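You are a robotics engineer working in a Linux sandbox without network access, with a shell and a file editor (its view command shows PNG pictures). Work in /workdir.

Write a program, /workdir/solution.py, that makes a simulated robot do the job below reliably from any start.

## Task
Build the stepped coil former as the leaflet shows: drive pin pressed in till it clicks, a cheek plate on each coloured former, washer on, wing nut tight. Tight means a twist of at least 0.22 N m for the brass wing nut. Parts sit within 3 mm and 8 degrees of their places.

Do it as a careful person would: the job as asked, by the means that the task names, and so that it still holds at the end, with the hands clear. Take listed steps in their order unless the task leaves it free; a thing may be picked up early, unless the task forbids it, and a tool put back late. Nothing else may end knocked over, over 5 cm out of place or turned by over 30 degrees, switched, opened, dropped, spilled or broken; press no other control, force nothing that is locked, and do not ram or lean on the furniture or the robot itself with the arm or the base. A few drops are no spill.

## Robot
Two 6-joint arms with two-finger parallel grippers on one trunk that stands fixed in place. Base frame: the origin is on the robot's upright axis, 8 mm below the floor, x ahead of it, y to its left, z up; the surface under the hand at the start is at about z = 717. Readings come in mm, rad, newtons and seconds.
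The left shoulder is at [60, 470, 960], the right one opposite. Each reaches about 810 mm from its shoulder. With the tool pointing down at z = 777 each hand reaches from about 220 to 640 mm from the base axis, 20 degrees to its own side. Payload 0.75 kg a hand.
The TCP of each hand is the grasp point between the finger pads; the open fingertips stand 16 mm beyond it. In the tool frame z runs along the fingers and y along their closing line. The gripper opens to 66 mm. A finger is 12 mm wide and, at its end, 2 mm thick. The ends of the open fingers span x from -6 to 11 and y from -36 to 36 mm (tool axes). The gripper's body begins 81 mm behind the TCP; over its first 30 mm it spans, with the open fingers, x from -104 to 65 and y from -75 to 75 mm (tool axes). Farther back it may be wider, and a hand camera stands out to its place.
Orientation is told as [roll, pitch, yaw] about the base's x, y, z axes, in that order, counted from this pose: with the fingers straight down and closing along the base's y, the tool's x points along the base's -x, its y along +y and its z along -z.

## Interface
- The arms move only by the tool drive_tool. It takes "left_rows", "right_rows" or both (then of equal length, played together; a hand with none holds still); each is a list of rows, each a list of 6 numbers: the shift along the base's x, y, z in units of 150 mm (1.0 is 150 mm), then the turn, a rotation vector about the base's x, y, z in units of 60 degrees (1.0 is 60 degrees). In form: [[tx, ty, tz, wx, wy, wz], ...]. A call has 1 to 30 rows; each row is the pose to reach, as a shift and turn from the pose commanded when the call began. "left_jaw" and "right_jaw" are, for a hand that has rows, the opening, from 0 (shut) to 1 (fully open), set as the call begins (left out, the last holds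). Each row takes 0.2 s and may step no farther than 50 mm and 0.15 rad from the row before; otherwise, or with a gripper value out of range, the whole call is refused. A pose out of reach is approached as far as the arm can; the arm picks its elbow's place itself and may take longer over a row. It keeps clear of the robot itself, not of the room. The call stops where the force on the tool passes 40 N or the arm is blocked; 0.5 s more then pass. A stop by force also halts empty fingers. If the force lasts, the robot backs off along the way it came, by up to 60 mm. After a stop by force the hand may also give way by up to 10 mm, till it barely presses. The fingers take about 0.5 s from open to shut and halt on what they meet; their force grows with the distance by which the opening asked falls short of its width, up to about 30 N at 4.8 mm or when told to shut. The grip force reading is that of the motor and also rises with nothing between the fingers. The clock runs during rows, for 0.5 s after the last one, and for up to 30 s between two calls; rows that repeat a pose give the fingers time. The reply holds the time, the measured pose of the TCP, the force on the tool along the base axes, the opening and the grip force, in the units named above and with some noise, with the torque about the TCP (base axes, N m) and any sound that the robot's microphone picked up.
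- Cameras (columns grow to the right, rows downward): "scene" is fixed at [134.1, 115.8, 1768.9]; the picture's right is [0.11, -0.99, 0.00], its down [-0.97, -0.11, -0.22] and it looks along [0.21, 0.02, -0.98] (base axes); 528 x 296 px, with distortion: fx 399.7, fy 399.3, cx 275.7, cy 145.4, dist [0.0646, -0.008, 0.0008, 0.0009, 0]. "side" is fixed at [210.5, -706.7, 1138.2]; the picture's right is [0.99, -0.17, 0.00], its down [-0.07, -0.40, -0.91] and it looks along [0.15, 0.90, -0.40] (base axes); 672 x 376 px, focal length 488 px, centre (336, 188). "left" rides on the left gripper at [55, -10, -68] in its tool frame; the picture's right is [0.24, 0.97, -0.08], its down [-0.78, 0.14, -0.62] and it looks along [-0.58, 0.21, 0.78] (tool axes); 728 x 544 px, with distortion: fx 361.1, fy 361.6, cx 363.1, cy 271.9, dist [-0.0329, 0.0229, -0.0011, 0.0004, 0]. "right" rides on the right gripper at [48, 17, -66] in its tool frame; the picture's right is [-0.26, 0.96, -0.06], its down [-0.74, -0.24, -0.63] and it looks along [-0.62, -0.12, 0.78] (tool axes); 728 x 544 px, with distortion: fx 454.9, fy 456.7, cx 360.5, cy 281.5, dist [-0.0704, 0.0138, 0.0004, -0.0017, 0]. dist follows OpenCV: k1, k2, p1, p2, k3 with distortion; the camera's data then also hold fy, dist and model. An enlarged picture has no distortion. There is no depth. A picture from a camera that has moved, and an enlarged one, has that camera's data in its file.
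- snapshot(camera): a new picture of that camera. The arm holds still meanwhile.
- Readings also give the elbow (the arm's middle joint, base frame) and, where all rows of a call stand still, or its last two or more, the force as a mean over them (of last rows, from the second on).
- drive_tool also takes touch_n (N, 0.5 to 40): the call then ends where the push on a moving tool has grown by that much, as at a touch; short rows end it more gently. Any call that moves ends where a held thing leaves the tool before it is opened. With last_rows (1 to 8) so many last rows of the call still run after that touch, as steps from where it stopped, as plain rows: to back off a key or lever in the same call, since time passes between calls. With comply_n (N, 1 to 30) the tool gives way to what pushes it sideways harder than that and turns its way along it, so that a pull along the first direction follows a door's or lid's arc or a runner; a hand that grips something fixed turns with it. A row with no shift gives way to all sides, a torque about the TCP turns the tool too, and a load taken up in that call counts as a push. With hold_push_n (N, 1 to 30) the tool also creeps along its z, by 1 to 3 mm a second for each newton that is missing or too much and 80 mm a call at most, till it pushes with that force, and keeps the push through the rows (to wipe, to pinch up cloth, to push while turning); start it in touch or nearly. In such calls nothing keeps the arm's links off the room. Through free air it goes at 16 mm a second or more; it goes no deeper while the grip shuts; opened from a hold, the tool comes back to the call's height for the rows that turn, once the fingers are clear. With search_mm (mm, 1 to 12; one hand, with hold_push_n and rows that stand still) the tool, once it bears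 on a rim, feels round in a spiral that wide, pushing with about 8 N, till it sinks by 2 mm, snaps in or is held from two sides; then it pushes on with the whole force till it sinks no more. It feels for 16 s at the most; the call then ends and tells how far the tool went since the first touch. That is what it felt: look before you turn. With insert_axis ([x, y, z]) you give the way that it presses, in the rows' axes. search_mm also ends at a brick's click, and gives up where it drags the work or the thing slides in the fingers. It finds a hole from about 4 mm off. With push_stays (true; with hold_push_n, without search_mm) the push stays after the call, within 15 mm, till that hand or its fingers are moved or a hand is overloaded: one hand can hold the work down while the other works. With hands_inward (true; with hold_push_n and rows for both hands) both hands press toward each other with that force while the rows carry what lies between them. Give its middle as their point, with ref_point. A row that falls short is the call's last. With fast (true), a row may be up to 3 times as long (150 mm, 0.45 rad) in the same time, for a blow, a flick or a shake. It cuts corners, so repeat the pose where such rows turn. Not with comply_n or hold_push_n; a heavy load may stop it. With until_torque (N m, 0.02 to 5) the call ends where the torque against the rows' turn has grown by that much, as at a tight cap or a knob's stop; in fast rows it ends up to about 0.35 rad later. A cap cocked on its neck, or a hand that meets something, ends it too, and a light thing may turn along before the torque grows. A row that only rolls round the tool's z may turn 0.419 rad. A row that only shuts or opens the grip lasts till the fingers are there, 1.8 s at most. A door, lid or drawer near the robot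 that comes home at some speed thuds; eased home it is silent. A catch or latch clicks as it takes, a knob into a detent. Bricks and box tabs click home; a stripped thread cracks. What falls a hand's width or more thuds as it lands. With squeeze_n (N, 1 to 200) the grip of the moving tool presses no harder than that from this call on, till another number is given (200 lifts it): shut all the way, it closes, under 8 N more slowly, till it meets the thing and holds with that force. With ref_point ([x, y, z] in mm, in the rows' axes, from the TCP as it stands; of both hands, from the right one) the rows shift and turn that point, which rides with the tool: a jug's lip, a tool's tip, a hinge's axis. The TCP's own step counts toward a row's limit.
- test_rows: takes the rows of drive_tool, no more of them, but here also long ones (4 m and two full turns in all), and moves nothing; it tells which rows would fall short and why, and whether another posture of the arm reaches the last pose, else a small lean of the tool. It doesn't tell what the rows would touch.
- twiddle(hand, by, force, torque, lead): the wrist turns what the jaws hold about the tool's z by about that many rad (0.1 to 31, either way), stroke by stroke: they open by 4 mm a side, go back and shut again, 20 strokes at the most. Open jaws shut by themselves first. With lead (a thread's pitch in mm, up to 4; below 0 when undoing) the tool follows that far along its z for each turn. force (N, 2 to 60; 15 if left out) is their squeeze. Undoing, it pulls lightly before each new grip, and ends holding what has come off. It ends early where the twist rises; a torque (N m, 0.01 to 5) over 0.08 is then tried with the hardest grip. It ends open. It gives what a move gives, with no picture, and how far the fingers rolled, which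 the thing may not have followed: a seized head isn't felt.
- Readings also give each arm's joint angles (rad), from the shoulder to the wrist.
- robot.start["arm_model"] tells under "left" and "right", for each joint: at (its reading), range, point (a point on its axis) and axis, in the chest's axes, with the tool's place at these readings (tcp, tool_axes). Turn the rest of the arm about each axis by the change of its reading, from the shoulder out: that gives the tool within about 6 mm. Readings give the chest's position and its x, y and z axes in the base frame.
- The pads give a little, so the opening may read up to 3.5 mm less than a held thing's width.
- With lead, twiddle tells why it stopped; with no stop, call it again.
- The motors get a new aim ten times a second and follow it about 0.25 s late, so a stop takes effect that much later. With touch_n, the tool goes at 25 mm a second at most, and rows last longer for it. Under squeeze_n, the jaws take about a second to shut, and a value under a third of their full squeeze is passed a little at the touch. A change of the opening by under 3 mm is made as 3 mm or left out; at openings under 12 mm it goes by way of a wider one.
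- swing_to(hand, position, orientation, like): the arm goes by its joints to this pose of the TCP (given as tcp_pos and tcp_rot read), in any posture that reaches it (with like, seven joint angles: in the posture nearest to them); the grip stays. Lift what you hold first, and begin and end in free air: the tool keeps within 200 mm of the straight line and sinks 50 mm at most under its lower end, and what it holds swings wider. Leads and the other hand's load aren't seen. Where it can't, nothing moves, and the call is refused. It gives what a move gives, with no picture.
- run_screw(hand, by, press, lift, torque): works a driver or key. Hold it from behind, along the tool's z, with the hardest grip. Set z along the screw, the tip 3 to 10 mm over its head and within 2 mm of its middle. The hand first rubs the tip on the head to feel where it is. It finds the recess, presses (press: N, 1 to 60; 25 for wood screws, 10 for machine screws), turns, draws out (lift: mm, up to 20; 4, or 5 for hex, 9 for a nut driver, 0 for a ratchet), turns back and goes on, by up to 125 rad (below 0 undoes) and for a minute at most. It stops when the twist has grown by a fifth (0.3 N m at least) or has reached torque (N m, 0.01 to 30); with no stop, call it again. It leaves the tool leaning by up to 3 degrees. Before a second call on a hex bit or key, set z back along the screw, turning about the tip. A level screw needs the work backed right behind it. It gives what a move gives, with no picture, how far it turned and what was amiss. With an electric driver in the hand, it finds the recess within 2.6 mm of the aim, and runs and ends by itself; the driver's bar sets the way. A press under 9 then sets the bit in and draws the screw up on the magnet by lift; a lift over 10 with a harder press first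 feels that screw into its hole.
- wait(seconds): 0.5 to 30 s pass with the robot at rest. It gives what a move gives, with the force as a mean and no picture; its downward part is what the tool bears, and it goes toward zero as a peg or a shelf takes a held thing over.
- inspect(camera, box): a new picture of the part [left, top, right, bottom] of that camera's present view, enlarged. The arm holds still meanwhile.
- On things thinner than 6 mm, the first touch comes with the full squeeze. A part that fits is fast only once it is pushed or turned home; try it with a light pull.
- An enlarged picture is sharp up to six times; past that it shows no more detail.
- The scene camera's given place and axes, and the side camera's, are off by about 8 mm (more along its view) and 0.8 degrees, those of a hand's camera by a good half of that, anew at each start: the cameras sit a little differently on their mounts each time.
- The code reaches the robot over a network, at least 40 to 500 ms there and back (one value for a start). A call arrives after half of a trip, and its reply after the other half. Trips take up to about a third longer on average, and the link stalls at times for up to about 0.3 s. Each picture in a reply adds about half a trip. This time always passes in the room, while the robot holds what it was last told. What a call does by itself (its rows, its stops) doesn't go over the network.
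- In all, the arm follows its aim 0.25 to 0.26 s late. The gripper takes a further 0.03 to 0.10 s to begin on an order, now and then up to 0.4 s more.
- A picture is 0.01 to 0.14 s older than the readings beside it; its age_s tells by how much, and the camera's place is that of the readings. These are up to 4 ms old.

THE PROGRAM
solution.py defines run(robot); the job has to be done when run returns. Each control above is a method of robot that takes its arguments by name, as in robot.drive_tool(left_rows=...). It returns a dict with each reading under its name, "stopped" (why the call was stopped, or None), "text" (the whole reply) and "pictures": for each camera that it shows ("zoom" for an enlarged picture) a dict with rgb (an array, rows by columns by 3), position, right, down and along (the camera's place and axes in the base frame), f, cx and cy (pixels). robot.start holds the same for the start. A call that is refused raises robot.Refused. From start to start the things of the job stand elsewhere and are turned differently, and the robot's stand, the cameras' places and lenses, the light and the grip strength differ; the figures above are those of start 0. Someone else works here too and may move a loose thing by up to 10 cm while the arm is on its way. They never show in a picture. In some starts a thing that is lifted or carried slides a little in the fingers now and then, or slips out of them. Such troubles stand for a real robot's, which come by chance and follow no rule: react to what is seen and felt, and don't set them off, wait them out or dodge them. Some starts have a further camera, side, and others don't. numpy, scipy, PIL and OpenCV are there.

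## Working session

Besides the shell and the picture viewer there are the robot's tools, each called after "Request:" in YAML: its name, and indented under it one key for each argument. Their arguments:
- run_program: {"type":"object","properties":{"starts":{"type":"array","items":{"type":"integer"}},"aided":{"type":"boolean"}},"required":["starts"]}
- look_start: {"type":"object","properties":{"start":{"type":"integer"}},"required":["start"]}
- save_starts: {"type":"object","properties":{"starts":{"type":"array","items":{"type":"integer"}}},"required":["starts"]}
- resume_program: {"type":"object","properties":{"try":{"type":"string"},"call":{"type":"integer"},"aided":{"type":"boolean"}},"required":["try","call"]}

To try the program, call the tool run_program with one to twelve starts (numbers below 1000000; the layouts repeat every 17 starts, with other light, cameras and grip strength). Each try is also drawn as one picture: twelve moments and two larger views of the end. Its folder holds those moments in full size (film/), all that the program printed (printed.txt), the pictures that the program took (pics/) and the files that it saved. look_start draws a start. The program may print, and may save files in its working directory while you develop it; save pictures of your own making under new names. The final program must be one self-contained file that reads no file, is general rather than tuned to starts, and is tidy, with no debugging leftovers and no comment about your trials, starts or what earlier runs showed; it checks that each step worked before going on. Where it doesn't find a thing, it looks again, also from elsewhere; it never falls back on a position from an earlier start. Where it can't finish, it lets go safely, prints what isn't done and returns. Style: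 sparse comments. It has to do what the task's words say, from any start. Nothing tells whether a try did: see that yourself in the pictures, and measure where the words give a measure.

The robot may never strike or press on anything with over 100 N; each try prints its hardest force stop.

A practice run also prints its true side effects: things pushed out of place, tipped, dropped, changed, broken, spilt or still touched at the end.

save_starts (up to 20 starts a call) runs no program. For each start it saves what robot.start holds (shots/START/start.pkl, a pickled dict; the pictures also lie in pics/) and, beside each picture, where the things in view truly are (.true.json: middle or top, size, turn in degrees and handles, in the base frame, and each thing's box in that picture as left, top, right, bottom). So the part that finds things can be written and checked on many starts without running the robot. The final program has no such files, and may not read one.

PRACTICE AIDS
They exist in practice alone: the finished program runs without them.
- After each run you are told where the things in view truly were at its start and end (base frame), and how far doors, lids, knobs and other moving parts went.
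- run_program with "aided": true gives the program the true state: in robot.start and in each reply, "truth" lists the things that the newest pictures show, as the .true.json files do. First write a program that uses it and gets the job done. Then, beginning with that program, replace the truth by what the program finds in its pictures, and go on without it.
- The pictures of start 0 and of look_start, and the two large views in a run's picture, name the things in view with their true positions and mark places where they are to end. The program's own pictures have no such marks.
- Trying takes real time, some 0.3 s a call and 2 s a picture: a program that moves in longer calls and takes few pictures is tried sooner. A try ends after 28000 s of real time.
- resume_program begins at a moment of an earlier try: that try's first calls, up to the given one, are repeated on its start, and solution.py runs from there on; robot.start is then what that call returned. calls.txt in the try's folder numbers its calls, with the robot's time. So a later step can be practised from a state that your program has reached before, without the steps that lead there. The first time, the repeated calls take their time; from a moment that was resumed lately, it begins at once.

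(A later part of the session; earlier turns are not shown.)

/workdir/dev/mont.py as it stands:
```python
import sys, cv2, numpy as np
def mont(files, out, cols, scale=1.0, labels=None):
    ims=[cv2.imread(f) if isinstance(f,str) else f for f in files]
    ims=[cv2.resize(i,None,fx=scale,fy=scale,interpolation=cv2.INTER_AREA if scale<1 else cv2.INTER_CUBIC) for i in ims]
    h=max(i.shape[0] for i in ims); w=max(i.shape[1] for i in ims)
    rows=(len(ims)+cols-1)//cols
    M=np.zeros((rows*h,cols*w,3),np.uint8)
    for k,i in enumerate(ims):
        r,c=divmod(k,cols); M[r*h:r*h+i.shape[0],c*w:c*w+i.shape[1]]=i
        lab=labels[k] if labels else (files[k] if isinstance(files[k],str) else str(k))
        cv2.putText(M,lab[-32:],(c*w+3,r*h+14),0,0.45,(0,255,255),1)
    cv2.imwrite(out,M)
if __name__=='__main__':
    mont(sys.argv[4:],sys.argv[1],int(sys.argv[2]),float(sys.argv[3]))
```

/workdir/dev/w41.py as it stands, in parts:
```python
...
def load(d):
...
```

Request:
run_program:
  starts: [85,195,196,197,198,199,200,201,202,203,204,205]

```text
start 85: the program ran to its end; ended at 1719 s after 788 calls; force stops 0; side effects: none; picture: runs/070_start85/film.png
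truly, at the start (base frame, mm): mandrel foot middle [371.0, 133.0, 777.0], turned 21.0 degrees; white former middle [279.0, 23.0, 731.0], turned -151.0 degrees; brown cheek plate middle [357.0, 507.0, 737.0], turned 4.0 degrees; blue former middle [382.0, 17.0, 731.0], turned -143.0 degrees; brown cheek plate middle [364.0, 417.0, 737.0], turned 4.0 degrees; green former middle [308.0, -109.0, 731.0], turned -61.0 degrees; brown cheek plate middle [371.0, 326.0, 737.0], turned 4.0 degrees; yellow former middle [305.0, -230.0, 723.0], turned -146.0 degrees; brown cheek plate middle [228.0, 499.0, 737.0], turned 12.0 degrees; red former middle [362.0, -98.0, 731.0], turned 142.0 degrees; brown cheek plate middle [241.0, 407.0, 737.0], turned -176.0 degrees; wide washer middle [248.0, 317.0, 736.0], turned 92.0 degrees; drive pin middle [305.0, -175.0, 770.0], turned 123.0 degrees; brass wing nut middle [249.0, -136.0, 736.0], turned 75.0 degrees; former board middle [337.0, -76.0, 732.0], turned -92.0 degrees; cheek board middle [303.0, 412.0, 726.0], turned -86.0 degrees
truly, at the end (base frame, mm): mandrel foot middle [306.0, 128.0, 777.0], turned 39.0 degrees; white former middle [306.0, 128.0, 752.0], turned -141.0 degrees; brown cheek plate middle [306.0, 128.0, 820.0], turned -141.0 degrees; blue former middle [306.0, 128.0, 767.0], turned -141.0 degrees; brown cheek plate middle [306.0, 128.0, 790.0], turned -141.0 degrees; green former middle [306.0, 128.0, 782.0], turned 39.0 degrees; brown cheek plate middle [306.0, 128.0, 759.0], turned -141.0 degrees; yellow former middle [306.0, 128.0, 797.0], turned 39.0 degrees; brown cheek plate middle [306.0, 128.0, 805.0], turned 39.0 degrees; red former middle [306.0, 128.0, 813.0], turned 39.0 degrees; brown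 cheek plate middle [306.0, 128.0, 775.0], turned -141.0 degrees; wide washer middle [306.0, 127.0, 824.0], turned 36.0 degrees; drive pin middle [321.0, 139.0, 778.0], turned -5.0 degrees; brass wing nut middle [306.0, 128.0, 835.0], turned -127.0 degrees; cheek board middle [303.0, 412.0, 726.0], turned -86.0 degrees; copper wire middle [563.0, 565.0, 726.0]

start 195: the program ran to its end; ended at 1391 s after 738 calls; force stops 0; side effects: none; picture: runs/070_start195/film.png
truly, at the start (base frame, mm): mandrel foot middle [358.0, 235.0, 772.0], turned -12.0 degrees; white former middle [390.0, 89.0, 725.0], turned 101.0 degrees; brown cheek plate middle [366.0, 571.0, 729.0], turned 5.0 degrees; blue former middle [313.0, 36.0, 725.0], turned -178.0 degrees; brown cheek plate middle [373.0, 477.0, 729.0], turned 5.0 degrees; green former middle [336.0, -38.0, 725.0], turned -143.0 degrees; brown cheek plate middle [381.0, 383.0, 729.0], turned 5.0 degrees; yellow former middle [417.0, -12.0, 725.0], turned -31.0 degrees; brown cheek plate middle [251.0, 565.0, 729.0], turned 13.0 degrees; red former middle [363.0, -147.0, 725.0], turned -12.0 degrees; brown cheek plate middle [255.0, 465.0, 729.0], turned 11.0 degrees; wide washer middle [264.0, 374.0, 728.0], turned -87.0 degrees; drive pin middle [364.0, -115.0, 765.0], turned 65.0 degrees; brass wing nut middle [309.0, -102.0, 730.0], turned -75.0 degrees; former board middle [385.0, -28.0, 726.0], turned -85.0 degrees; cheek board middle [315.0, 473.0, 719.0], turned -85.0 degrees
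truly, at the end (base frame, mm): mandrel foot middle [358.0, 235.0, 772.0], turned -12.0 degrees; white former middle [358.0, 235.0, 746.0], turned 168.0 degrees; brown cheek plate middle [359.0, 235.0, 800.0], turned -12.0 degrees; blue former middle [359.0, 235.0, 762.0], turned 168.0 degrees; brown cheek plate middle [358.0, 235.0, 770.0], turned -12.0 degrees; green former middle [359.0, 235.0, 777.0], turned 168.0 degrees; brown cheek plate middle [358.0, 235.0, 754.0], turned -12.0 degrees; yellow former middle [359.0, 235.0, 793.0], turned 168.0 degrees; brown cheek plate middle [358.0, 235.0, 816.0], turned -13.0 degrees; red former middle [359.0, 235.0, 808.0], turned -12.0 degrees; brown cheek plate middle [358.0, 235.0, 785.0], turned -12.0 degrees; wide washer middle [358.0, 235.0, 819.0], turned -136.0 degrees; drive pin middle [377.0, 231.0, 773.0], turned -54.0 degrees; brass wing nut middle [358.0, 235.0, 831.0], turned 7.0 degrees; cheek board middle [315.0, 473.0, 719.0], turned -85.0 degrees; copper wire middle [583.0, 628.0, 720.0]

start 196: the program ran to its end; ended at 1574 s after 780 calls; force stops 0; side effects: none; picture: runs/070_start196/film.png
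truly, at the start (base frame, mm): mandrel foot middle [435.0, 139.0, 764.0], turned 73.0 degrees; white former middle [429.0, -14.0, 717.0], turned -117.0 degrees; brown cheek plate middle [459.0, 524.0, 721.0], turned -12.0 degrees; blue former middle [318.0, 35.0, 717.0], turned -25.0 degrees; brown cheek plate middle [442.0, 442.0, 721.0], turned -12.0 degrees; green former middle [302.0, -43.0, 717.0], turned -13.0 degrees; brown cheek plate middle [425.0, 360.0, 721.0], turned -12.0 degrees; yellow former middle [346.0, -204.0, 717.0], turned 83.0 degrees; brown cheek plate middle [346.0, 548.0, 721.0], turned -12.0 degrees; red former middle [389.0, -91.0, 717.0], turned 96.0 degrees; brown cheek plate middle [329.0, 463.0, 721.0], turned 168.0 degrees; wide washer middle [309.0, 380.0, 721.0], turned -87.0 degrees; drive pin middle [292.0, -139.0, 757.0], turned 37.0 degrees; brass wing nut middle [259.0, -155.0, 722.0], turned 62.0 degrees; former board middle [353.0, -73.0, 718.0], turned -98.0 degrees; cheek board middle [385.0, 454.0, 711.0], turned -102.0 degrees
truly, at the end (base frame, mm): mandrel foot middle [435.0, 139.0, 764.0], turned 73.0 degrees; white former middle [435.0, 138.0, 738.0], turned 73.0 degrees; brown cheek plate middle [434.0, 139.0, 793.0], turned -108.0 degrees; blue former middle [434.0, 139.0, 754.0], turned -108.0 degrees; brown cheek plate middle [434.0, 139.0, 762.0], turned -108.0 degrees; green former middle [434.0, 139.0, 769.0], turned 72.0 degrees; brown cheek plate middle [434.0, 138.0, 746.0], turned -108.0 degrees; yellow former middle [434.0, 139.0, 785.0], turned -108.0 degrees; brown cheek plate middle [434.0, 139.0, 808.0], turned -108.0 degrees; red former middle [434.0, 139.0, 801.0], turned -108.0 degrees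; brown cheek plate middle [435.0, 139.0, 777.0], turned 72.0 degrees; wide washer middle [434.0, 139.0, 812.0], turned -131.0 degrees; drive pin middle [440.0, 157.0, 765.0], turned -49.0 degrees; brass wing nut middle [435.0, 139.0, 824.0], turned 143.0 degrees; cheek board middle [385.0, 454.0, 711.0], turned -102.0 degrees; copper wire middle [675.0, 514.0, 711.0]

start 197: the program ran to its end; ended at 1459 s after 827 calls; force stops 0; side effects: none; picture: runs/070_start197/film.png
truly, at the start (base frame, mm): mandrel foot middle [343.0, 194.0, 761.0], turned 127.0 degrees; white former middle [300.0, 43.0, 715.0], turned -175.0 degrees; brown cheek plate middle [360.0, 573.0, 720.0], turned -2.0 degrees; blue former middle [405.0, 39.0, 715.0], turned 145.0 degrees; brown cheek plate middle [357.0, 485.0, 720.0], turned -2.0 degrees; green former middle [342.0, -31.0, 715.0], turned 143.0 degrees; brown cheek plate middle [354.0, 398.0, 720.0], turned -2.0 degrees; yellow former middle [354.0, -125.0, 715.0], turned -75.0 degrees; brown cheek plate middle [232.0, 577.0, 720.0], turned -2.0 degrees; red former middle [406.0, -91.0, 715.0], turned -159.0 degrees; brown cheek plate middle [229.0, 495.0, 720.0], turned 173.0 degrees; wide washer middle [227.0, 402.0, 720.0], turned -111.0 degrees; drive pin middle [323.0, -147.0, 754.0], turned 40.0 degrees; brass wing nut middle [260.0, -98.0, 719.0], turned 119.0 degrees; former board middle [351.0, -38.0, 715.0], turned -91.0 degrees; coil former leaflet middle [682.0, 204.0, 835.0], turned -84.0 degrees
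truly, at the end (base frame, mm): mandrel foot middle [343.0, 194.0, 761.0], turned 127.0 degrees; white former middle [343.0, 194.0, 736.0], turned 127.0 degrees; brown cheek plate middle [343.0, 194.0, 789.0], turned -53.0 degrees; blue former middle [343.0, 194.0, 751.0], turned 127.0 degrees; brown cheek plate middle [343.0, 195.0, 759.0], turned -53.0 degrees; green former middle [343.0, 195.0, 766.0], turned -53.0 degrees; brown cheek plate middle [343.0, 194.0, 743.0], turned -53.0 degrees; yellow former middle [343.0, 195.0, 782.0], turned 127.0 degrees; brown cheek plate middle [343.0, 194.0, 804.0], turned -53.0 degrees; red former middle [343.0, 194.0, 797.0], turned 127.0 degrees; brown cheek plate middle [343.0, 195.0, 774.0], turned 127.0 degrees; wide washer middle [343.0, 194.0, 808.0], turned -167.0 degrees; drive pin middle [331.0, 210.0, 762.0], turned 143.0 degrees; brass wing nut middle [343.0, 194.0, 820.0], turned 22.0 degrees; cheek board middle [293.0, 487.0, 710.0], turned -92.0 degrees; copper wire middle [560.0, 628.0, 709.0]

start 198: the program ran to its end; ended at 1773 s after 825 calls; force stops 0; side effects: none; picture: runs/070_start198/film.png
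truly, at the start (base frame, mm): mandrel foot middle [448.0, 113.0, 778.0], turned -85.0 degrees; white former middle [321.0, -18.0, 731.0], turned -37.0 degrees; brown cheek plate middle [452.0, 461.0, 735.0], turned -9.0 degrees; blue former middle [296.0, -71.0, 731.0], turned 150.0 degrees; brown cheek plate middle [438.0, 367.0, 735.0], turned -9.0 degrees; green former middle [417.0, -15.0, 731.0], turned 150.0 degrees; brown cheek plate middle [423.0, 273.0, 735.0], turned -9.0 degrees; yellow former middle [419.0, -82.0, 731.0], turned 113.0 degrees; brown cheek plate middle [330.0, 479.0, 735.0], turned -9.0 degrees; red former middle [326.0, -250.0, 728.0], turned -72.0 degrees; brown cheek plate middle [315.0, 385.0, 735.0], turned -9.0 degrees; wide washer middle [301.0, 291.0, 734.0], turned -101.0 degrees; drive pin middle [283.0, -191.0, 771.0], turned -14.0 degrees; brass wing nut middle [332.0, -137.0, 736.0], turned -143.0 degrees; former board middle [349.0, -103.0, 732.0], turned -104.0 degrees; cheek board middle [376.0, 376.0, 725.0], turned -99.0 degrees
truly, at the end (base frame, mm): mandrel foot middle [377.0, 112.0, 778.0], turned -58.0 degrees; white former middle [377.0, 111.0, 752.0], turned -58.0 degrees; brown cheek plate middle [377.0, 112.0, 807.0], turned -58.0 degrees; blue former middle [377.0, 112.0, 768.0], turned 122.0 degrees; brown cheek plate middle [377.0, 112.0, 776.0], turned -58.0 degrees; green former middle [377.0, 112.0, 783.0], turned -58.0 degrees; brown cheek plate middle [377.0, 112.0, 760.0], turned -58.0 degrees; yellow former middle [377.0, 112.0, 799.0], turned 122.0 degrees; brown cheek plate middle [377.0, 112.0, 822.0], turned -58.0 degrees; red former middle [377.0, 111.0, 814.0], turned -58.0 degrees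; brown cheek plate middle [377.0, 111.0, 791.0], turned -58.0 degrees; wide washer middle [377.0, 111.0, 825.0], turned -117.0 degrees; drive pin middle [387.0, 95.0, 779.0], turned -141.0 degrees; brass wing nut middle [377.0, 112.0, 837.0], turned 106.0 degrees; cheek board middle [376.0, 376.0, 725.0], turned -99.0 degrees; copper wire middle [654.0, 510.0, 726.0]

start 199: the program ran to its end; ended at 875 s after 405 calls; force stops 0; side effects: none; picture: runs/070_start199/film.png
truly, at the start (base frame, mm): mandrel foot middle [393.0, -32.0, 768.0], turned 160.0 degrees; white former middle [257.0, -185.0, 722.0], turned 176.0 degrees; brown cheek plate middle [438.0, 310.0, 727.0], turned -6.0 degrees; blue former middle [361.0, -333.0, 722.0], turned 6.0 degrees; brown cheek plate middle [428.0, 217.0, 727.0], turned -6.0 degrees; green former middle [356.0, -200.0, 722.0], turned -88.0 degrees; brown cheek plate middle [419.0, 125.0, 727.0], turned -6.0 degrees; yellow former middle [307.0, -390.0, 722.0], turned 174.0 degrees; brown cheek plate middle [303.0, 320.0, 727.0], turned -173.0 degrees; red former middle [390.0, -266.0, 722.0], turned 179.0 degrees; brown cheek plate middle [300.0, 233.0, 727.0], turned 176.0 degrees; wide washer middle [287.0, 139.0, 727.0], turned 66.0 degrees; drive pin middle [254.0, -350.0, 761.0], turned 163.0 degrees; brass wing nut middle [225.0, -355.0, 727.0], turned 146.0 degrees; former board middle [309.0, -272.0, 723.0], turned -94.0 degrees; cheek board middle [363.0, 224.0, 717.0], turned -96.0 degrees
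truly, at the end (base frame, mm): mandrel foot middle [342.0, -5.0, 768.0], turned 172.0 degrees; white former middle [341.0, -5.0, 743.0], turned 172.0 degrees; brown cheek plate middle [438.0, 310.0, 727.0], turned -6.0 degrees; blue former middle [316.0, -305.0, 736.0], turned -55.0 degrees; brown cheek plate middle [428.0, 217.0, 727.0], turned -6.0 degrees; green former middle [356.0, -200.0, 722.0], turned -88.0 degrees; brown cheek plate middle [341.0, -4.0, 750.0], turned -9.0 degrees; yellow former middle [307.0, -390.0, 722.0], turned 174.0 degrees; brown cheek plate middle [303.0, 320.0, 727.0], turned -173.0 degrees; red former middle [390.0, -266.0, 722.0], turned 179.0 degrees; brown cheek plate middle [300.0, 233.0, 727.0], turned 176.0 degrees; wide washer middle [287.0, 139.0, 727.0], turned 66.0 degrees; drive pin middle [323.0, -2.0, 768.0], turned 127.0 degrees; brass wing nut middle [225.0, -355.0, 727.0], turned 146.0 degrees; former board middle [309.0, -272.0, 723.0], turned -94.0 degrees; cheek board middle [363.0, 224.0, 717.0], turned -96.0 degrees
Stopped: the blue former is nowhere to be seen. Not done: blue former, cheek plate, green former, cheek plate, yellow former, cheek plate, red former, cheek plate, washer, wing nut

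start 200: the program ran to its end; ended at 1409 s after 773 calls; force stops 0; side effects: none; picture: runs/070_start200/film.png
truly, at the start (base frame, mm): mandrel foot middle [371.0, 163.0, 775.0], turned 122.0 degrees; white former middle [327.0, 18.0, 728.0], turned -153.0 degrees; brown cheek plate middle [339.0, 535.0, 732.0], turned 5.0 degrees; blue former middle [449.0, 24.0, 728.0], turned -180.0 degrees; brown cheek plate middle [346.0, 450.0, 732.0], turned 5.0 degrees; green former middle [399.0, -210.0, 725.0], turned -161.0 degrees; brown cheek plate middle [353.0, 366.0, 732.0], turned 5.0 degrees; yellow former middle [412.0, -137.0, 728.0], turned 107.0 degrees; brown cheek plate middle [224.0, 527.0, 732.0], turned 12.0 degrees; red former middle [410.0, -78.0, 728.0], turned 179.0 degrees; brown cheek plate middle [231.0, 440.0, 732.0], turned -10.0 degrees; wide washer middle [233.0, 356.0, 732.0], turned -95.0 degrees; drive pin middle [339.0, -171.0, 768.0], turned -96.0 degrees; brass wing nut middle [330.0, -66.0, 733.0], turned 79.0 degrees; former board middle [373.0, -61.0, 729.0], turned -91.0 degrees; cheek board middle [286.0, 446.0, 723.0], turned -85.0 degrees
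truly, at the end (base frame, mm): mandrel foot middle [296.0, 147.0, 775.0], turned 121.0 degrees; white former middle [296.0, 147.0, 750.0], turned 121.0 degrees; brown cheek plate middle [296.0, 147.0, 819.0], turned -59.0 degrees; blue former middle [296.0, 147.0, 765.0], turned 121.0 degrees; brown cheek plate middle [296.0, 148.0, 788.0], turned -59.0 degrees; green former middle [296.0, 148.0, 780.0], turned 121.0 degrees; brown cheek plate middle [296.0, 148.0, 757.0], turned -59.0 degrees; yellow former middle [296.0, 148.0, 796.0], turned -59.0 degrees; brown cheek plate middle [296.0, 147.0, 803.0], turned -59.0 degrees; red former middle [296.0, 147.0, 811.0], turned 121.0 degrees; brown cheek plate middle [296.0, 147.0, 773.0], turned -59.0 degrees; wide washer middle [296.0, 147.0, 822.0], turned -139.0 degrees; drive pin middle [286.0, 164.0, 776.0], turned 13.0 degrees; brass wing nut middle [296.0, 147.0, 834.0], turned 78.0 degrees; cheek board middle [286.0, 446.0, 723.0], turned -85.0 degrees; copper wire middle [584.0, 590.0, 723.0]

start 201: the program ran to its end; ended at 1105 s after 512 calls; force stops 0; side effects: none; picture: runs/070_start201/film.png
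truly, at the start (base frame, mm): mandrel foot middle [340.0, 129.0, 762.0], turned 4.0 degrees; white former middle [361.0, -6.0, 716.0], turned 139.0 degrees; brown cheek plate middle [357.0, 493.0, 721.0], turned 2.0 degrees; blue former middle [260.0, -25.0, 716.0], turned 55.0 degrees; brown cheek plate middle [360.0, 405.0, 721.0], turned 2.0 degrees; green former middle [287.0, -240.0, 714.0], turned 81.0 degrees; brown cheek plate middle [364.0, 316.0, 721.0], turned 2.0 degrees; yellow former middle [356.0, -238.0, 709.0], turned -175.0 degrees; brown cheek plate middle [241.0, 489.0, 721.0], turned -18.0 degrees; red former middle [346.0, -72.0, 716.0], turned -171.0 degrees; brown cheek plate middle [241.0, 402.0, 721.0], turned 167.0 degrees; wide washer middle [243.0, 312.0, 720.0], turned 73.0 degrees; drive pin middle [293.0, -194.0, 754.0], turned -105.0 degrees; brass wing nut middle [236.0, -197.0, 721.0], turned 82.0 degrees; former board middle [319.0, -97.0, 717.0], turned -88.0 degrees; cheek board middle [300.0, 403.0, 711.0], turned -88.0 degrees
truly, at the end (base frame, mm): mandrel foot middle [288.0, 95.0, 762.0], turned 1.0 degrees; white former middle [287.0, 95.0, 737.0], turned -178.0 degrees; brown cheek plate middle [357.0, 493.0, 721.0], turned 2.0 degrees; blue former middle [257.0, -41.0, 716.0], turned 47.0 degrees; brown cheek plate middle [360.0, 405.0, 721.0], turned 2.0 degrees; green former middle [287.0, -240.0, 714.0], turned 81.0 degrees; brown cheek plate middle [295.0, 22.0, 713.0], turned 1.0 degrees; yellow former middle [356.0, -238.0, 709.0], turned -175.0 degrees; brown cheek plate middle [241.0, 489.0, 721.0], turned -18.0 degrees; red former middle [346.0, -72.0, 716.0], turned -171.0 degrees; brown cheek plate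 middle [241.0, 402.0, 721.0], turned 167.0 degrees; wide washer middle [243.0, 312.0, 720.0], turned 73.0 degrees; drive pin middle [306.0, 95.0, 762.0], turned 117.0 degrees; brass wing nut middle [236.0, -197.0, 721.0], turned 82.0 degrees; cheek board middle [300.0, 403.0, 711.0], turned -88.0 degrees; copper wire middle [570.0, 544.0, 712.0]
Stopped: the fingers did not get the cheek plate. Not done: cheek plate, blue former, cheek plate, green former, cheek plate, yellow former, cheek plate, red former, cheek plate, washer, wing nut

start 202: the program ran to its end; ended at 1445 s after 777 calls; force stops 0; side effects: none; picture: runs/070_start202/film.png
truly, at the start (base frame, mm): mandrel foot middle [471.0, 150.0, 775.0], turned -22.0 degrees; white former middle [303.0, 21.0, 726.0], turned -48.0 degrees; brown cheek plate middle [413.0, 534.0, 731.0], turned 0.0 degrees; blue former middle [426.0, 4.0, 726.0], turned -92.0 degrees; brown cheek plate middle [413.0, 444.0, 731.0], turned 0.0 degrees; green former middle [310.0, -69.0, 726.0], turned -54.0 degrees; brown cheek plate middle [413.0, 355.0, 731.0], turned 0.0 degrees; yellow former middle [380.0, -123.0, 726.0], turned -154.0 degrees; brown cheek plate middle [289.0, 536.0, 731.0], turned -168.0 degrees; red former middle [411.0, -67.0, 726.0], turned 142.0 degrees; brown cheek plate middle [289.0, 443.0, 731.0], turned 15.0 degrees; wide washer middle [284.0, 355.0, 731.0], turned -94.0 degrees; drive pin middle [327.0, -153.0, 767.0], turned -134.0 degrees; brass wing nut middle [358.0, -179.0, 731.0], turned 0.0 degrees; cheek board middle [349.0, 444.0, 721.0], turned -90.0 degrees; former board middle [358.0, -66.0, 727.0], turned -90.0 degrees
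truly, at the end (base frame, mm): mandrel foot middle [471.0, 150.0, 775.0], turned -22.0 degrees; white former middle [471.0, 149.0, 748.0], turned -22.0 degrees; brown cheek plate middle [471.0, 150.0, 804.0], turned -22.0 degrees; blue former middle [470.0, 150.0, 764.0], turned -22.0 degrees; brown cheek plate middle [471.0, 149.0, 772.0], turned -22.0 degrees; green former middle [471.0, 150.0, 780.0], turned -22.0 degrees; brown cheek plate middle [471.0, 150.0, 756.0], turned -22.0 degrees; yellow former middle [471.0, 150.0, 796.0], turned 158.0 degrees; brown cheek plate middle [470.0, 150.0, 820.0], turned 158.0 degrees; red former middle [471.0, 150.0, 812.0], turned 158.0 degrees; brown cheek plate middle [471.0, 150.0, 788.0], turned -22.0 degrees; wide washer middle [470.0, 150.0, 823.0], turned -121.0 degrees; drive pin middle [489.0, 142.0, 775.0], turned 147.0 degrees; brass wing nut middle [471.0, 150.0, 836.0], turned -113.0 degrees; cheek board middle [349.0, 444.0, 721.0], turned -90.0 degrees; copper wire middle [625.0, 569.0, 721.0]

start 203: the program ran to its end; ended at 1455 s after 790 calls; force stops 0; side effects: none; picture: runs/070_start203/film.png
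truly, at the start (base frame, mm): mandrel foot middle [384.0, 43.0, 766.0], turned -73.0 degrees; white former middle [347.0, -109.0, 718.0], turned -38.0 degrees; brown cheek plate middle [399.0, 389.0, 722.0], turned 1.0 degrees; blue former middle [269.0, -145.0, 718.0], turned 168.0 degrees; brown cheek plate middle [400.0, 298.0, 722.0], turned 1.0 degrees; green former middle [275.0, -228.0, 718.0], turned 94.0 degrees; brown cheek plate middle [401.0, 207.0, 722.0], turned 1.0 degrees; yellow former middle [412.0, -292.0, 718.0], turned 169.0 degrees; brown cheek plate middle [273.0, 389.0, 722.0], turned -2.0 degrees; red former middle [401.0, -193.0, 718.0], turned 72.0 degrees; brown cheek plate middle [281.0, 293.0, 722.0], turned 9.0 degrees; wide washer middle [278.0, 205.0, 722.0], turned 86.0 degrees; drive pin middle [322.0, -284.0, 758.0], turned 36.0 degrees; brass wing nut middle [295.0, -330.0, 723.0], turned 132.0 degrees; former board middle [336.0, -213.0, 719.0], turned -87.0 degrees; cheek board middle [339.0, 297.0, 712.0], turned -89.0 degrees
truly, at the end (base frame, mm): mandrel foot middle [314.0, 10.0, 766.0], turned -76.0 degrees; white former middle [314.0, 10.0, 740.0], turned -76.0 degrees; brown cheek plate middle [315.0, 10.0, 810.0], turned -78.0 degrees; blue former middle [314.0, 10.0, 755.0], turned -76.0 degrees; brown cheek plate middle [314.0, 10.0, 779.0], turned -77.0 degrees; green former middle [314.0, 10.0, 771.0], turned 104.0 degrees; brown cheek plate middle [314.0, 10.0, 748.0], turned -76.0 degrees; yellow former middle [314.0, 10.0, 787.0], turned -77.0 degrees; brown cheek plate middle [314.0, 10.0, 795.0], turned -77.0 degrees; red former middle [314.0, 10.0, 802.0], turned 102.0 degrees; brown cheek plate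 middle [314.0, 10.0, 763.0], turned -76.0 degrees; wide washer middle [314.0, 10.0, 814.0], turned 53.0 degrees; drive pin middle [319.0, -9.0, 766.0], turned 89.0 degrees; brass wing nut middle [314.0, 10.0, 826.0], turned -95.0 degrees; cheek board middle [339.0, 297.0, 712.0], turned -89.0 degrees; former board middle [336.0, -213.0, 719.0], turned -87.0 degrees

start 204: the program ran to its end; ended at 1539 s after 807 calls; force stops 0; side effects: none; picture: runs/070_start204/film.png
truly, at the start (base frame, mm): mandrel foot middle [371.0, 133.0, 777.0], turned 21.0 degrees; white former middle [279.0, 23.0, 731.0], turned -151.0 degrees; brown cheek plate middle [357.0, 507.0, 737.0], turned 4.0 degrees; blue former middle [382.0, 17.0, 731.0], turned -143.0 degrees; brown cheek plate middle [364.0, 417.0, 737.0], turned 4.0 degrees; green former middle [308.0, -109.0, 731.0], turned -61.0 degrees; brown cheek plate middle [371.0, 326.0, 737.0], turned 4.0 degrees; yellow former middle [305.0, -230.0, 723.0], turned -146.0 degrees; brown cheek plate middle [228.0, 499.0, 737.0], turned 12.0 degrees; red former middle [362.0, -98.0, 731.0], turned 142.0 degrees; brown cheek plate middle [241.0, 407.0, 737.0], turned -176.0 degrees; wide washer middle [248.0, 317.0, 736.0], turned 92.0 degrees; drive pin middle [305.0, -175.0, 770.0], turned 123.0 degrees; brass wing nut middle [249.0, -136.0, 736.0], turned 75.0 degrees; former board middle [337.0, -76.0, 732.0], turned -92.0 degrees; cheek board middle [303.0, 412.0, 726.0], turned -86.0 degrees
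truly, at the end (base frame, mm): mandrel foot middle [298.0, 124.0, 777.0], turned 60.0 degrees; white former middle [298.0, 124.0, 752.0], turned -120.0 degrees; brown cheek plate middle [299.0, 124.0, 820.0], turned -119.0 degrees; blue former middle [298.0, 124.0, 767.0], turned 60.0 degrees; brown cheek plate middle [298.0, 125.0, 790.0], turned -120.0 degrees; green former middle [298.0, 125.0, 782.0], turned 60.0 degrees; brown cheek plate middle [298.0, 124.0, 759.0], turned -120.0 degrees; yellow former middle [298.0, 125.0, 797.0], turned 60.0 degrees; brown cheek plate middle [298.0, 124.0, 805.0], turned -120.0 degrees; red former middle [298.0, 125.0, 813.0], turned 61.0 degrees; brown cheek plate middle [298.0, 124.0, 775.0], turned 60.0 degrees; wide washer middle [298.0, 125.0, 824.0], turned 28.0 degrees; drive pin middle [308.0, 141.0, 778.0], turned 11.0 degrees; brass wing nut middle [298.0, 124.0, 835.0], turned -124.0 degrees; cheek board middle [303.0, 412.0, 726.0], turned -86.0 degrees; copper wire middle [563.0, 565.0, 726.0]

start 205: the program ran to its end; ended at 1681 s after 789 calls; force stops 0; side effects: none; picture: runs/070_start205/film.png
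truly, at the start (base frame, mm): mandrel foot middle [371.0, 20.0, 772.0], turned 25.0 degrees; white former middle [260.0, -163.0, 727.0], turned 10.0 degrees; brown cheek plate middle [364.0, 360.0, 732.0], turned 3.0 degrees; blue former middle [268.0, -267.0, 727.0], turned 78.0 degrees; brown cheek plate middle [368.0, 274.0, 732.0], turned 3.0 degrees; green former middle [347.0, -181.0, 727.0], turned 23.0 degrees; brown cheek plate middle [372.0, 188.0, 732.0], turned 3.0 degrees; yellow former middle [352.0, -340.0, 727.0], turned 130.0 degrees; brown cheek plate middle [239.0, 356.0, 732.0], turned 10.0 degrees; red former middle [387.0, -259.0, 727.0], turned 63.0 degrees; brown cheek plate middle [242.0, 264.0, 732.0], turned 167.0 degrees; wide washer middle [245.0, 182.0, 731.0], turned 111.0 degrees; drive pin middle [247.0, -316.0, 765.0], turned 88.0 degrees; brass wing nut middle [196.0, -319.0, 731.0], turned -179.0 degrees; former board middle [300.0, -247.0, 728.0], turned -92.0 degrees; coil former leaflet middle [648.0, -65.0, 847.0], turned -93.0 degrees
truly, at the end (base frame, mm): mandrel foot middle [349.0, 7.0, 772.0], turned 14.0 degrees; white former middle [349.0, 7.0, 747.0], turned -166.0 degrees; brown cheek plate middle [349.0, 7.0, 799.0], turned 14.0 degrees; blue former middle [349.0, 7.0, 762.0], turned 14.0 degrees; brown cheek plate middle [349.0, 7.0, 769.0], turned 14.0 degrees; green former middle [349.0, 7.0, 777.0], turned -166.0 degrees; brown cheek plate middle [349.0, 7.0, 755.0], turned 14.0 degrees; yellow former middle [349.0, 7.0, 791.0], turned 14.0 degrees; brown cheek plate middle [349.0, 7.0, 814.0], turned 13.0 degrees; red former middle [349.0, 7.0, 806.0], turned -166.0 degrees; brown cheek plate middle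 [349.0, 7.0, 784.0], turned -166.0 degrees; wide washer middle [349.0, 7.0, 817.0], turned 112.0 degrees; drive pin middle [367.0, 12.0, 772.0], turned 37.0 degrees; brass wing nut middle [349.0, 7.0, 828.0], turned -144.0 degrees; cheek board middle [304.0, 271.0, 722.0], turned -87.0 degrees; former board middle [300.0, -246.0, 728.0], turned -92.0 degrees
```

```bash
cd /workdir; cat > dev/tl.py <<'E'
import glob,os,json,sys
d='/workdir/runs/'+sys.argv[1]; lo=int(sys.argv[2])
ins=[l.split() for l in open(d+'/calls.txt') if 'inspect' in l]
ps=sorted((int(os.path.basename(p).split('_')[0]),p) for p in glob.glob(d+'/pics/*_zoom.json'))
for l,(n,p) in zip(ins,ps):
    if n>=lo: print(f'c{l[0]} p{n}',[round(x) for x in json.load(open(p))['position']], end=' | ')
print()
E
python3 dev/tl.py 070_start199 240; echo; python3 dev/tl.py 070_start201 200
```

```text
c213 p248 [293, 9, 938] | c218 p254 [369, 120, 876] | c220 p256 [366, 121, 830] | c226 p262 [368, 120, 840] | c230 p266 [318, 36, 924] | c232 p268 [291, -7, 917] | c244 p281 [290, -7, 934] | c249 p287 [312, -331, 873] | c251 p289 [311, -334, 828] | c264 p302 [268, -35, 1016] | c266 p305 [263, -69, 1019] | c268 p307 [319, -40, 1021] | c270 p309 [323, -354, 1023] | c272 p311 [318, -318, 1017] | c274 p313 [340, -291, 1021] | c276 p315 [440, -260, 1017] | c278 p317 [420, -285, 1020] | c280 p320 [423, -320, 1022] | c282 p322 [297, -460, 1024] | c284 p324 [305, -425, 1017] | c286 p326 [334, -406, 1022] | c288 p328 [220, -258, 1018] | c290 p330 [186, -271, 1014] | c293 p333 [228, -343, 1026] | c295 p335 [307, -327, 1019] | c297 p338 [299, -292, 1020] | c299 p340 [316, -263, 1020] | c301 p342 [456, -405, 1017] | c303 p344 [425, -424, 1022] | c305 p346 [417, -456, 1023] | c307 p348 [316, -187, 1020] | c309 p350 [296, -155,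 1019] | c311 p352 [306, -120, 1018] | c313 p354 [212, -407, 1020] | c315 p357 [184, -428, 1020] | c317 p359 [205, -549, 1013] | c319 p361 [430, -180, 1021] | c321 p363 [416, -146, 1019] | c323 p365 [432, -114, 1015] | c325 p367 [181, -131, 1019] | c327 p369 [224, -246, 1010] | c329 p371 [240, -188, 1021] | c334 p377 [300, 84, 1016] | c336 p379 [278, 69, 1016] | c338 p381 [274, 43, 1017] | c340 p383 [325, 41, 1009] | c342 p385 [345, 107, 1004] | c344 p387 [408, 138, 1006] | c346 p389 [218, 28, 1016] | c348 p391 [196, 17, 1015] | c350 p394 [185, -5, 1017] | c352 p396 [311, 132, 1018] | c354 p398 [309, 157, 1015] | c356 p400 [328, 176, 1016] | c358 p402 [444, 172, 1017] | c360 p404 [430, 152, 1016] | c362 p406 [434, 127, 1016] | c364 p408 [186, 139, 1018] | c366 p410 [194, 164, 1014] | c368 p412 [215, 178, 1018] | c370 p414 [321, 319, 1014] | c372 p417 [309, 297, 1016] | c374 p419 [317, 274, 1020] | c376 p421 [442, 270, 1016] | c378 p423 [430, 292, 1016] | c380 p425 [437, 318, 1017] | c382 p427 [208, 326, 1017] | c384 p429 [191, 306, 1014] | c386 p431 [191, 281, 1020] | c388 p433 [333, 415, 1014] | c390 p435 [314, 435, 1016] | c392 p437 [312, 460, 1019] | c394 p439 [433, 458, 1015] | c396 p442 [435, 433, 1017] | c398 p444 [452, 415, 1018] | c400 p446 [211, 417, 1017] | c402 p448 [193, 435, 1015] | c404 p450 [193, 462, 1017] | 

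c177 p209 [274, 110, 933] | c179 p212 [330, 122, 933] | c183 p216 [312, 8, 876] | c185 p218 [315, 11, 827] | c194 p228 [314, 12, 836] | c198 p232 [244, 26, 928] | c200 p234 [244, 72, 922] | c216 p251 [244, 75, 940] | c220 p255 [318, 300, 867] | c222 p258 [318, 298, 828] | c229 p265 [319, 299, 838] | c233 p269 [254, 61, 1015] | c235 p271 [245, 97, 1012] | c237 p273 [266, 126, 1012] | c239 p276 [268, 45, 1011] | c241 p278 [249, 21, 1013] | c243 p280 [252, -15, 1019] | c248 p285 [398, 47, 844] | c250 p287 [389, 43, 802] | c261 p299 [267, 125, 1010] | c263 p301 [247, 97, 1012] | c265 p303 [255, 62, 1019] | c267 p306 [257, -2, 1020] | c269 p308 [254, 30, 1013] | c271 p310 [274, 60, 1011] | c276 p315 [315, 50, 889] | c278 p317 [316, 49, 842] | c290 p330 [247, 70, 1019] | c292 p332 [240, 103, 1011] | c294 p334 [259, 132, 1012] | c296 p336 [271, 60, 1010] | c298 p338 [254, 29, 1014] | c300 p340 [256, -3, 1020] | c305 p346 [394, 35, 841] | c307 p348 [377, 33, 794] | c321 p363 [259, 132, 1009] | c323 p365 [239, 104, 1012] | c325 p367 [247, 68, 1020] | c327 p369 [257, 2, 1017] | c329 p371 [252, 32, 1015] | c331 p373 [272, 61, 1010] | c335 p377 [393, 34, 839] | c337 p379 [373, 34, 793] | c349 p392 [260, 132, 1010] | c351 p394 [239, 104, 1012] | c353 p396 [246, 69, 1020] | c355 p398 [254, -1, 1018] | c357 p400 [253, 35, 1014] | c359 p403 [272, 64, 1012] | c363 p407 [392, 34, 837] | c365 p409 [374, 33, 795] | c379 p423 [258, 131, 1011] | c381 p426 [239, 104, 1013] | c383 p428 [247, 69, 1019] | c385 p430 [253, 1, 1022] | c387 p432 [255, 34, 1013] | c389 p434 [272, 62, 1011] | c397 p442 [293, 5, 883] | c399 p444 [297, 2, 844] | c414 p460 [246, 70, 1018] | c416 p462 [240, 103, 1012] | c418 p464 [258, 132, 1012] | c420 p466 [272, 61, 1009] | c422 p468 [251, 34, 1016] | c424 p470 [254, 0,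 1020] | c431 p478 [394, 31, 838] | c433 p480 [373, 30, 795] | c445 p492 [258, 132, 1011] | c447 p494 [240, 104, 1012] | c449 p496 [247, 68, 1020] | c451 p499 [254, 0, 1018] | c453 p501 [253, 32, 1014] | c455 p503 [271, 61, 1010] | c463 p511 [296, 4, 887] | c465 p513 [295, 4, 841] | c480 p529 [248, 68, 1020] | c482 p531 [240, 104, 1011] | c484 p533 [258, 132, 1013] | c486 p535 [271, 60, 1010] | c488 p537 [252, 36, 1015] | c490 p539 [253, 0, 1020] | c497 p546 [391, 32, 837] | c499 p548 [374, 33, 792] | 
```

View /workdir/runs/070_start199/film.png

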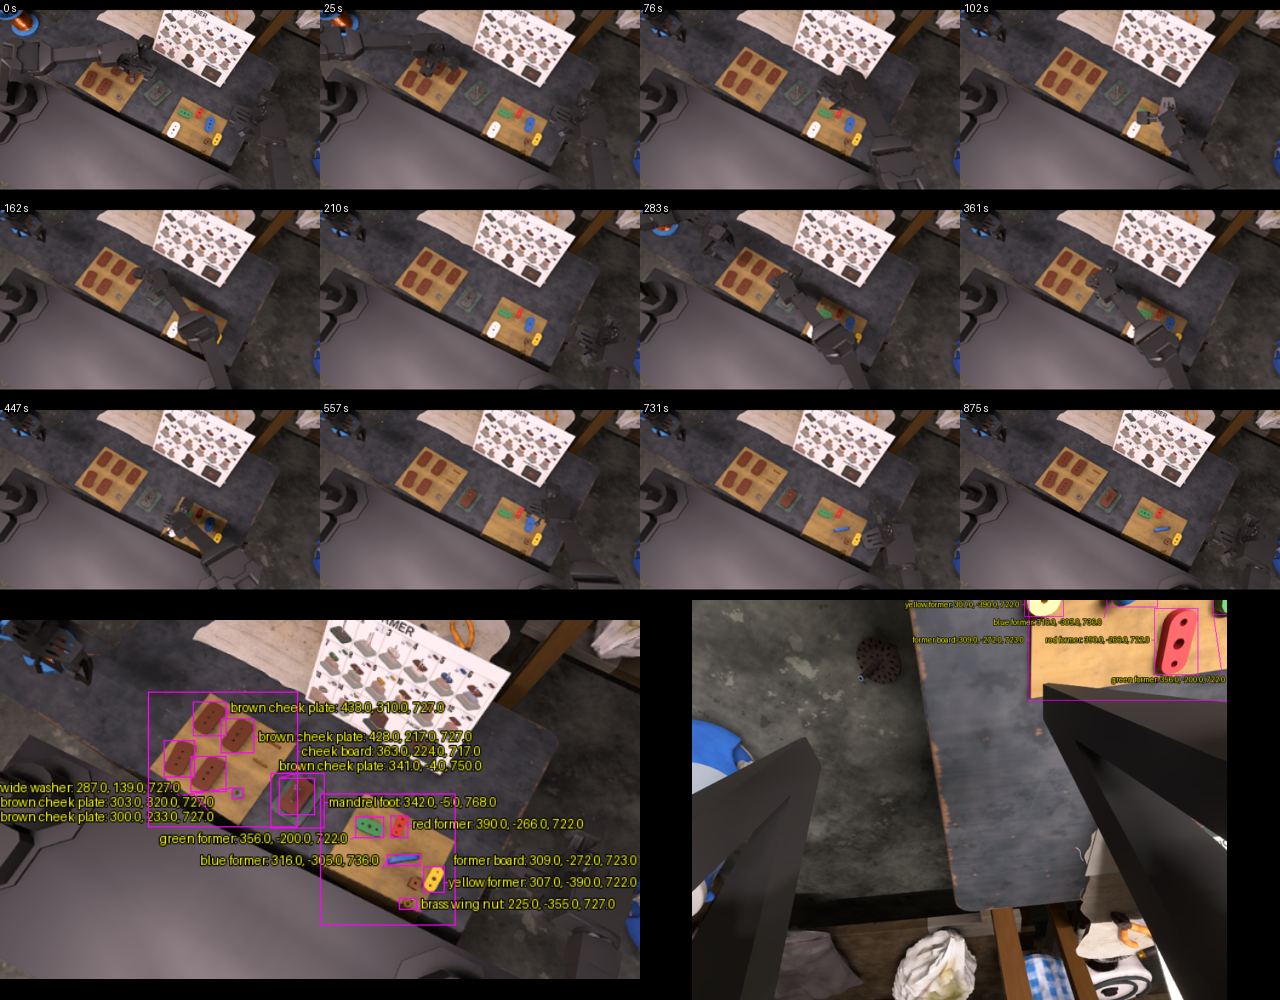

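View /workdir/runs/070_start201/film.png

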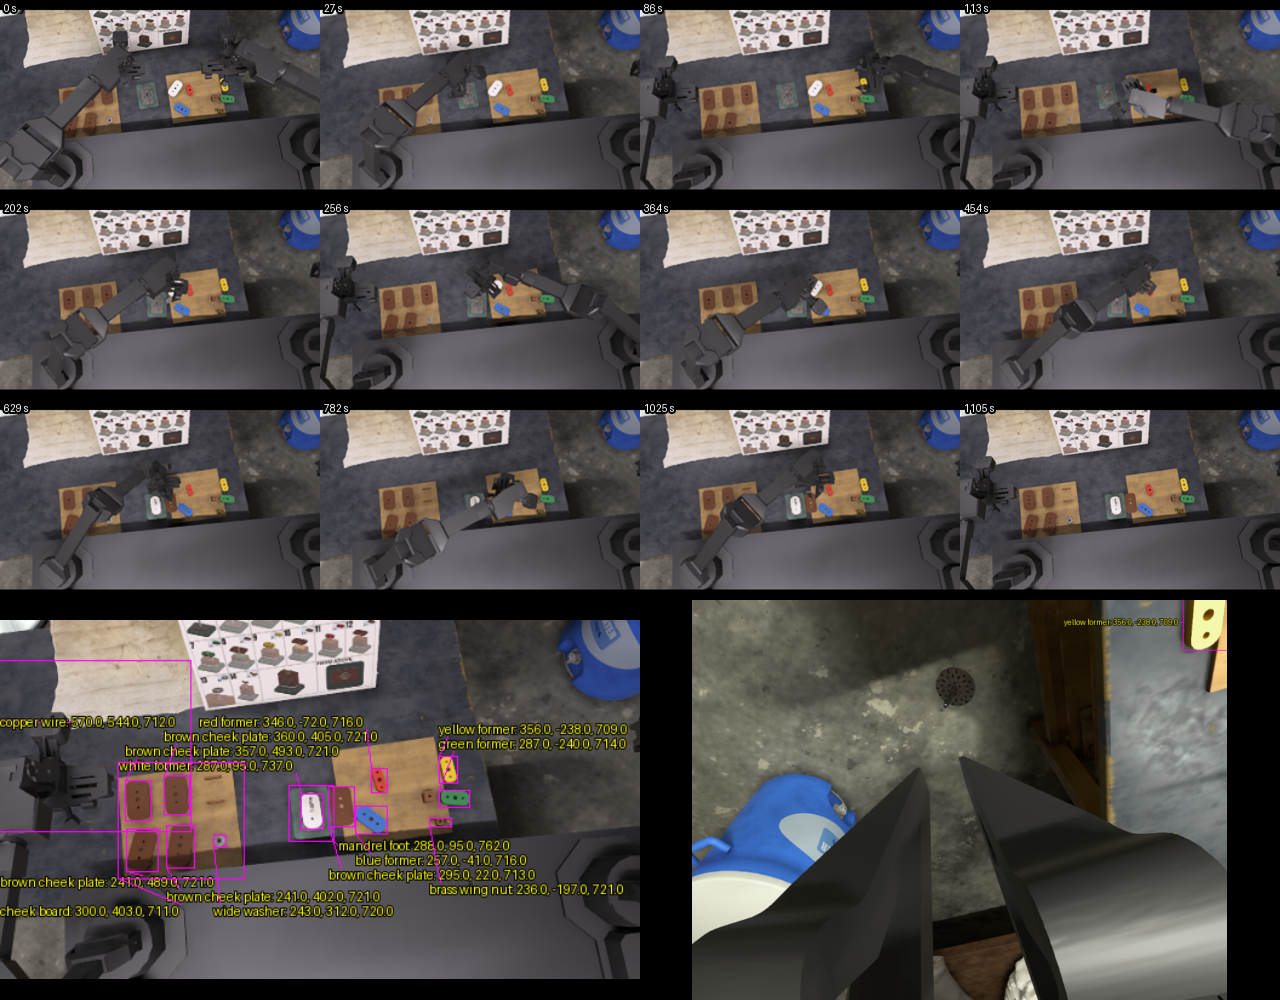

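```bash
cd /workdir && python3 dev/mont.py v/s199.png 3 0.8 runs/070_start199/pics/{287,289,309,311,313,338}_zoom.png; python3 dev/mont.py v/s201.png 4 0.6 runs/070_start201/pics/{265,276,285,287,315,317,346,348,442,444,537,548}_zoom.png; sed -n '251,265p' runs/070_start199/calls.txt; sed -n '229,262p' runs/070_start201/calls.txt
```

```text
251 561.8 s inspect
252 563.3 s drive_tool
253 564.6 s drive_tool
254 565.8 s drive_tool
255 567.7 s drive_tool
256 569.2 s drive_tool
257 570.9 s drive_tool
258 572.5 s drive_tool
259 573.8 s drive_tool
260 575.3 s drive_tool
261 581.4 s drive_tool
262 582.6 s drive_tool
263 586.7 s drive_tool
264 586.9 s inspect
265 590.4 s drive_tool
229 514.8 s inspect
230 517.3 s drive_tool
231 522.1 s drive_tool
232 524.2 s drive_tool
233 524.3 s inspect
234 527.7 s drive_tool
235 527.8 s inspect
236 531.4 s drive_tool
237 531.6 s inspect
238 535.9 s drive_tool
239 536.0 s inspect
240 539.6 s drive_tool
241 539.8 s inspect
242 543.4 s drive_tool
243 543.5 s inspect
244 546.0 s test_rows
245 552.2 s drive_tool
246 557.3 s drive_tool
247 558.8 s drive_tool
248 558.9 s inspect
249 561.3 s drive_tool
250 561.4 s inspect
251 562.8 s drive_tool
252 564.3 s drive_tool
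253 565.5 s drive_tool
254 566.8 s drive_tool
255 568.9 s drive_tool
256 570.4 s drive_tool
257 575.7 s drive_tool
258 576.7 s drive_tool
259 582.9 s drive_tool
260 584.5 s drive_tool
261 584.7 s inspect
262 588.0 s drive_tool
```

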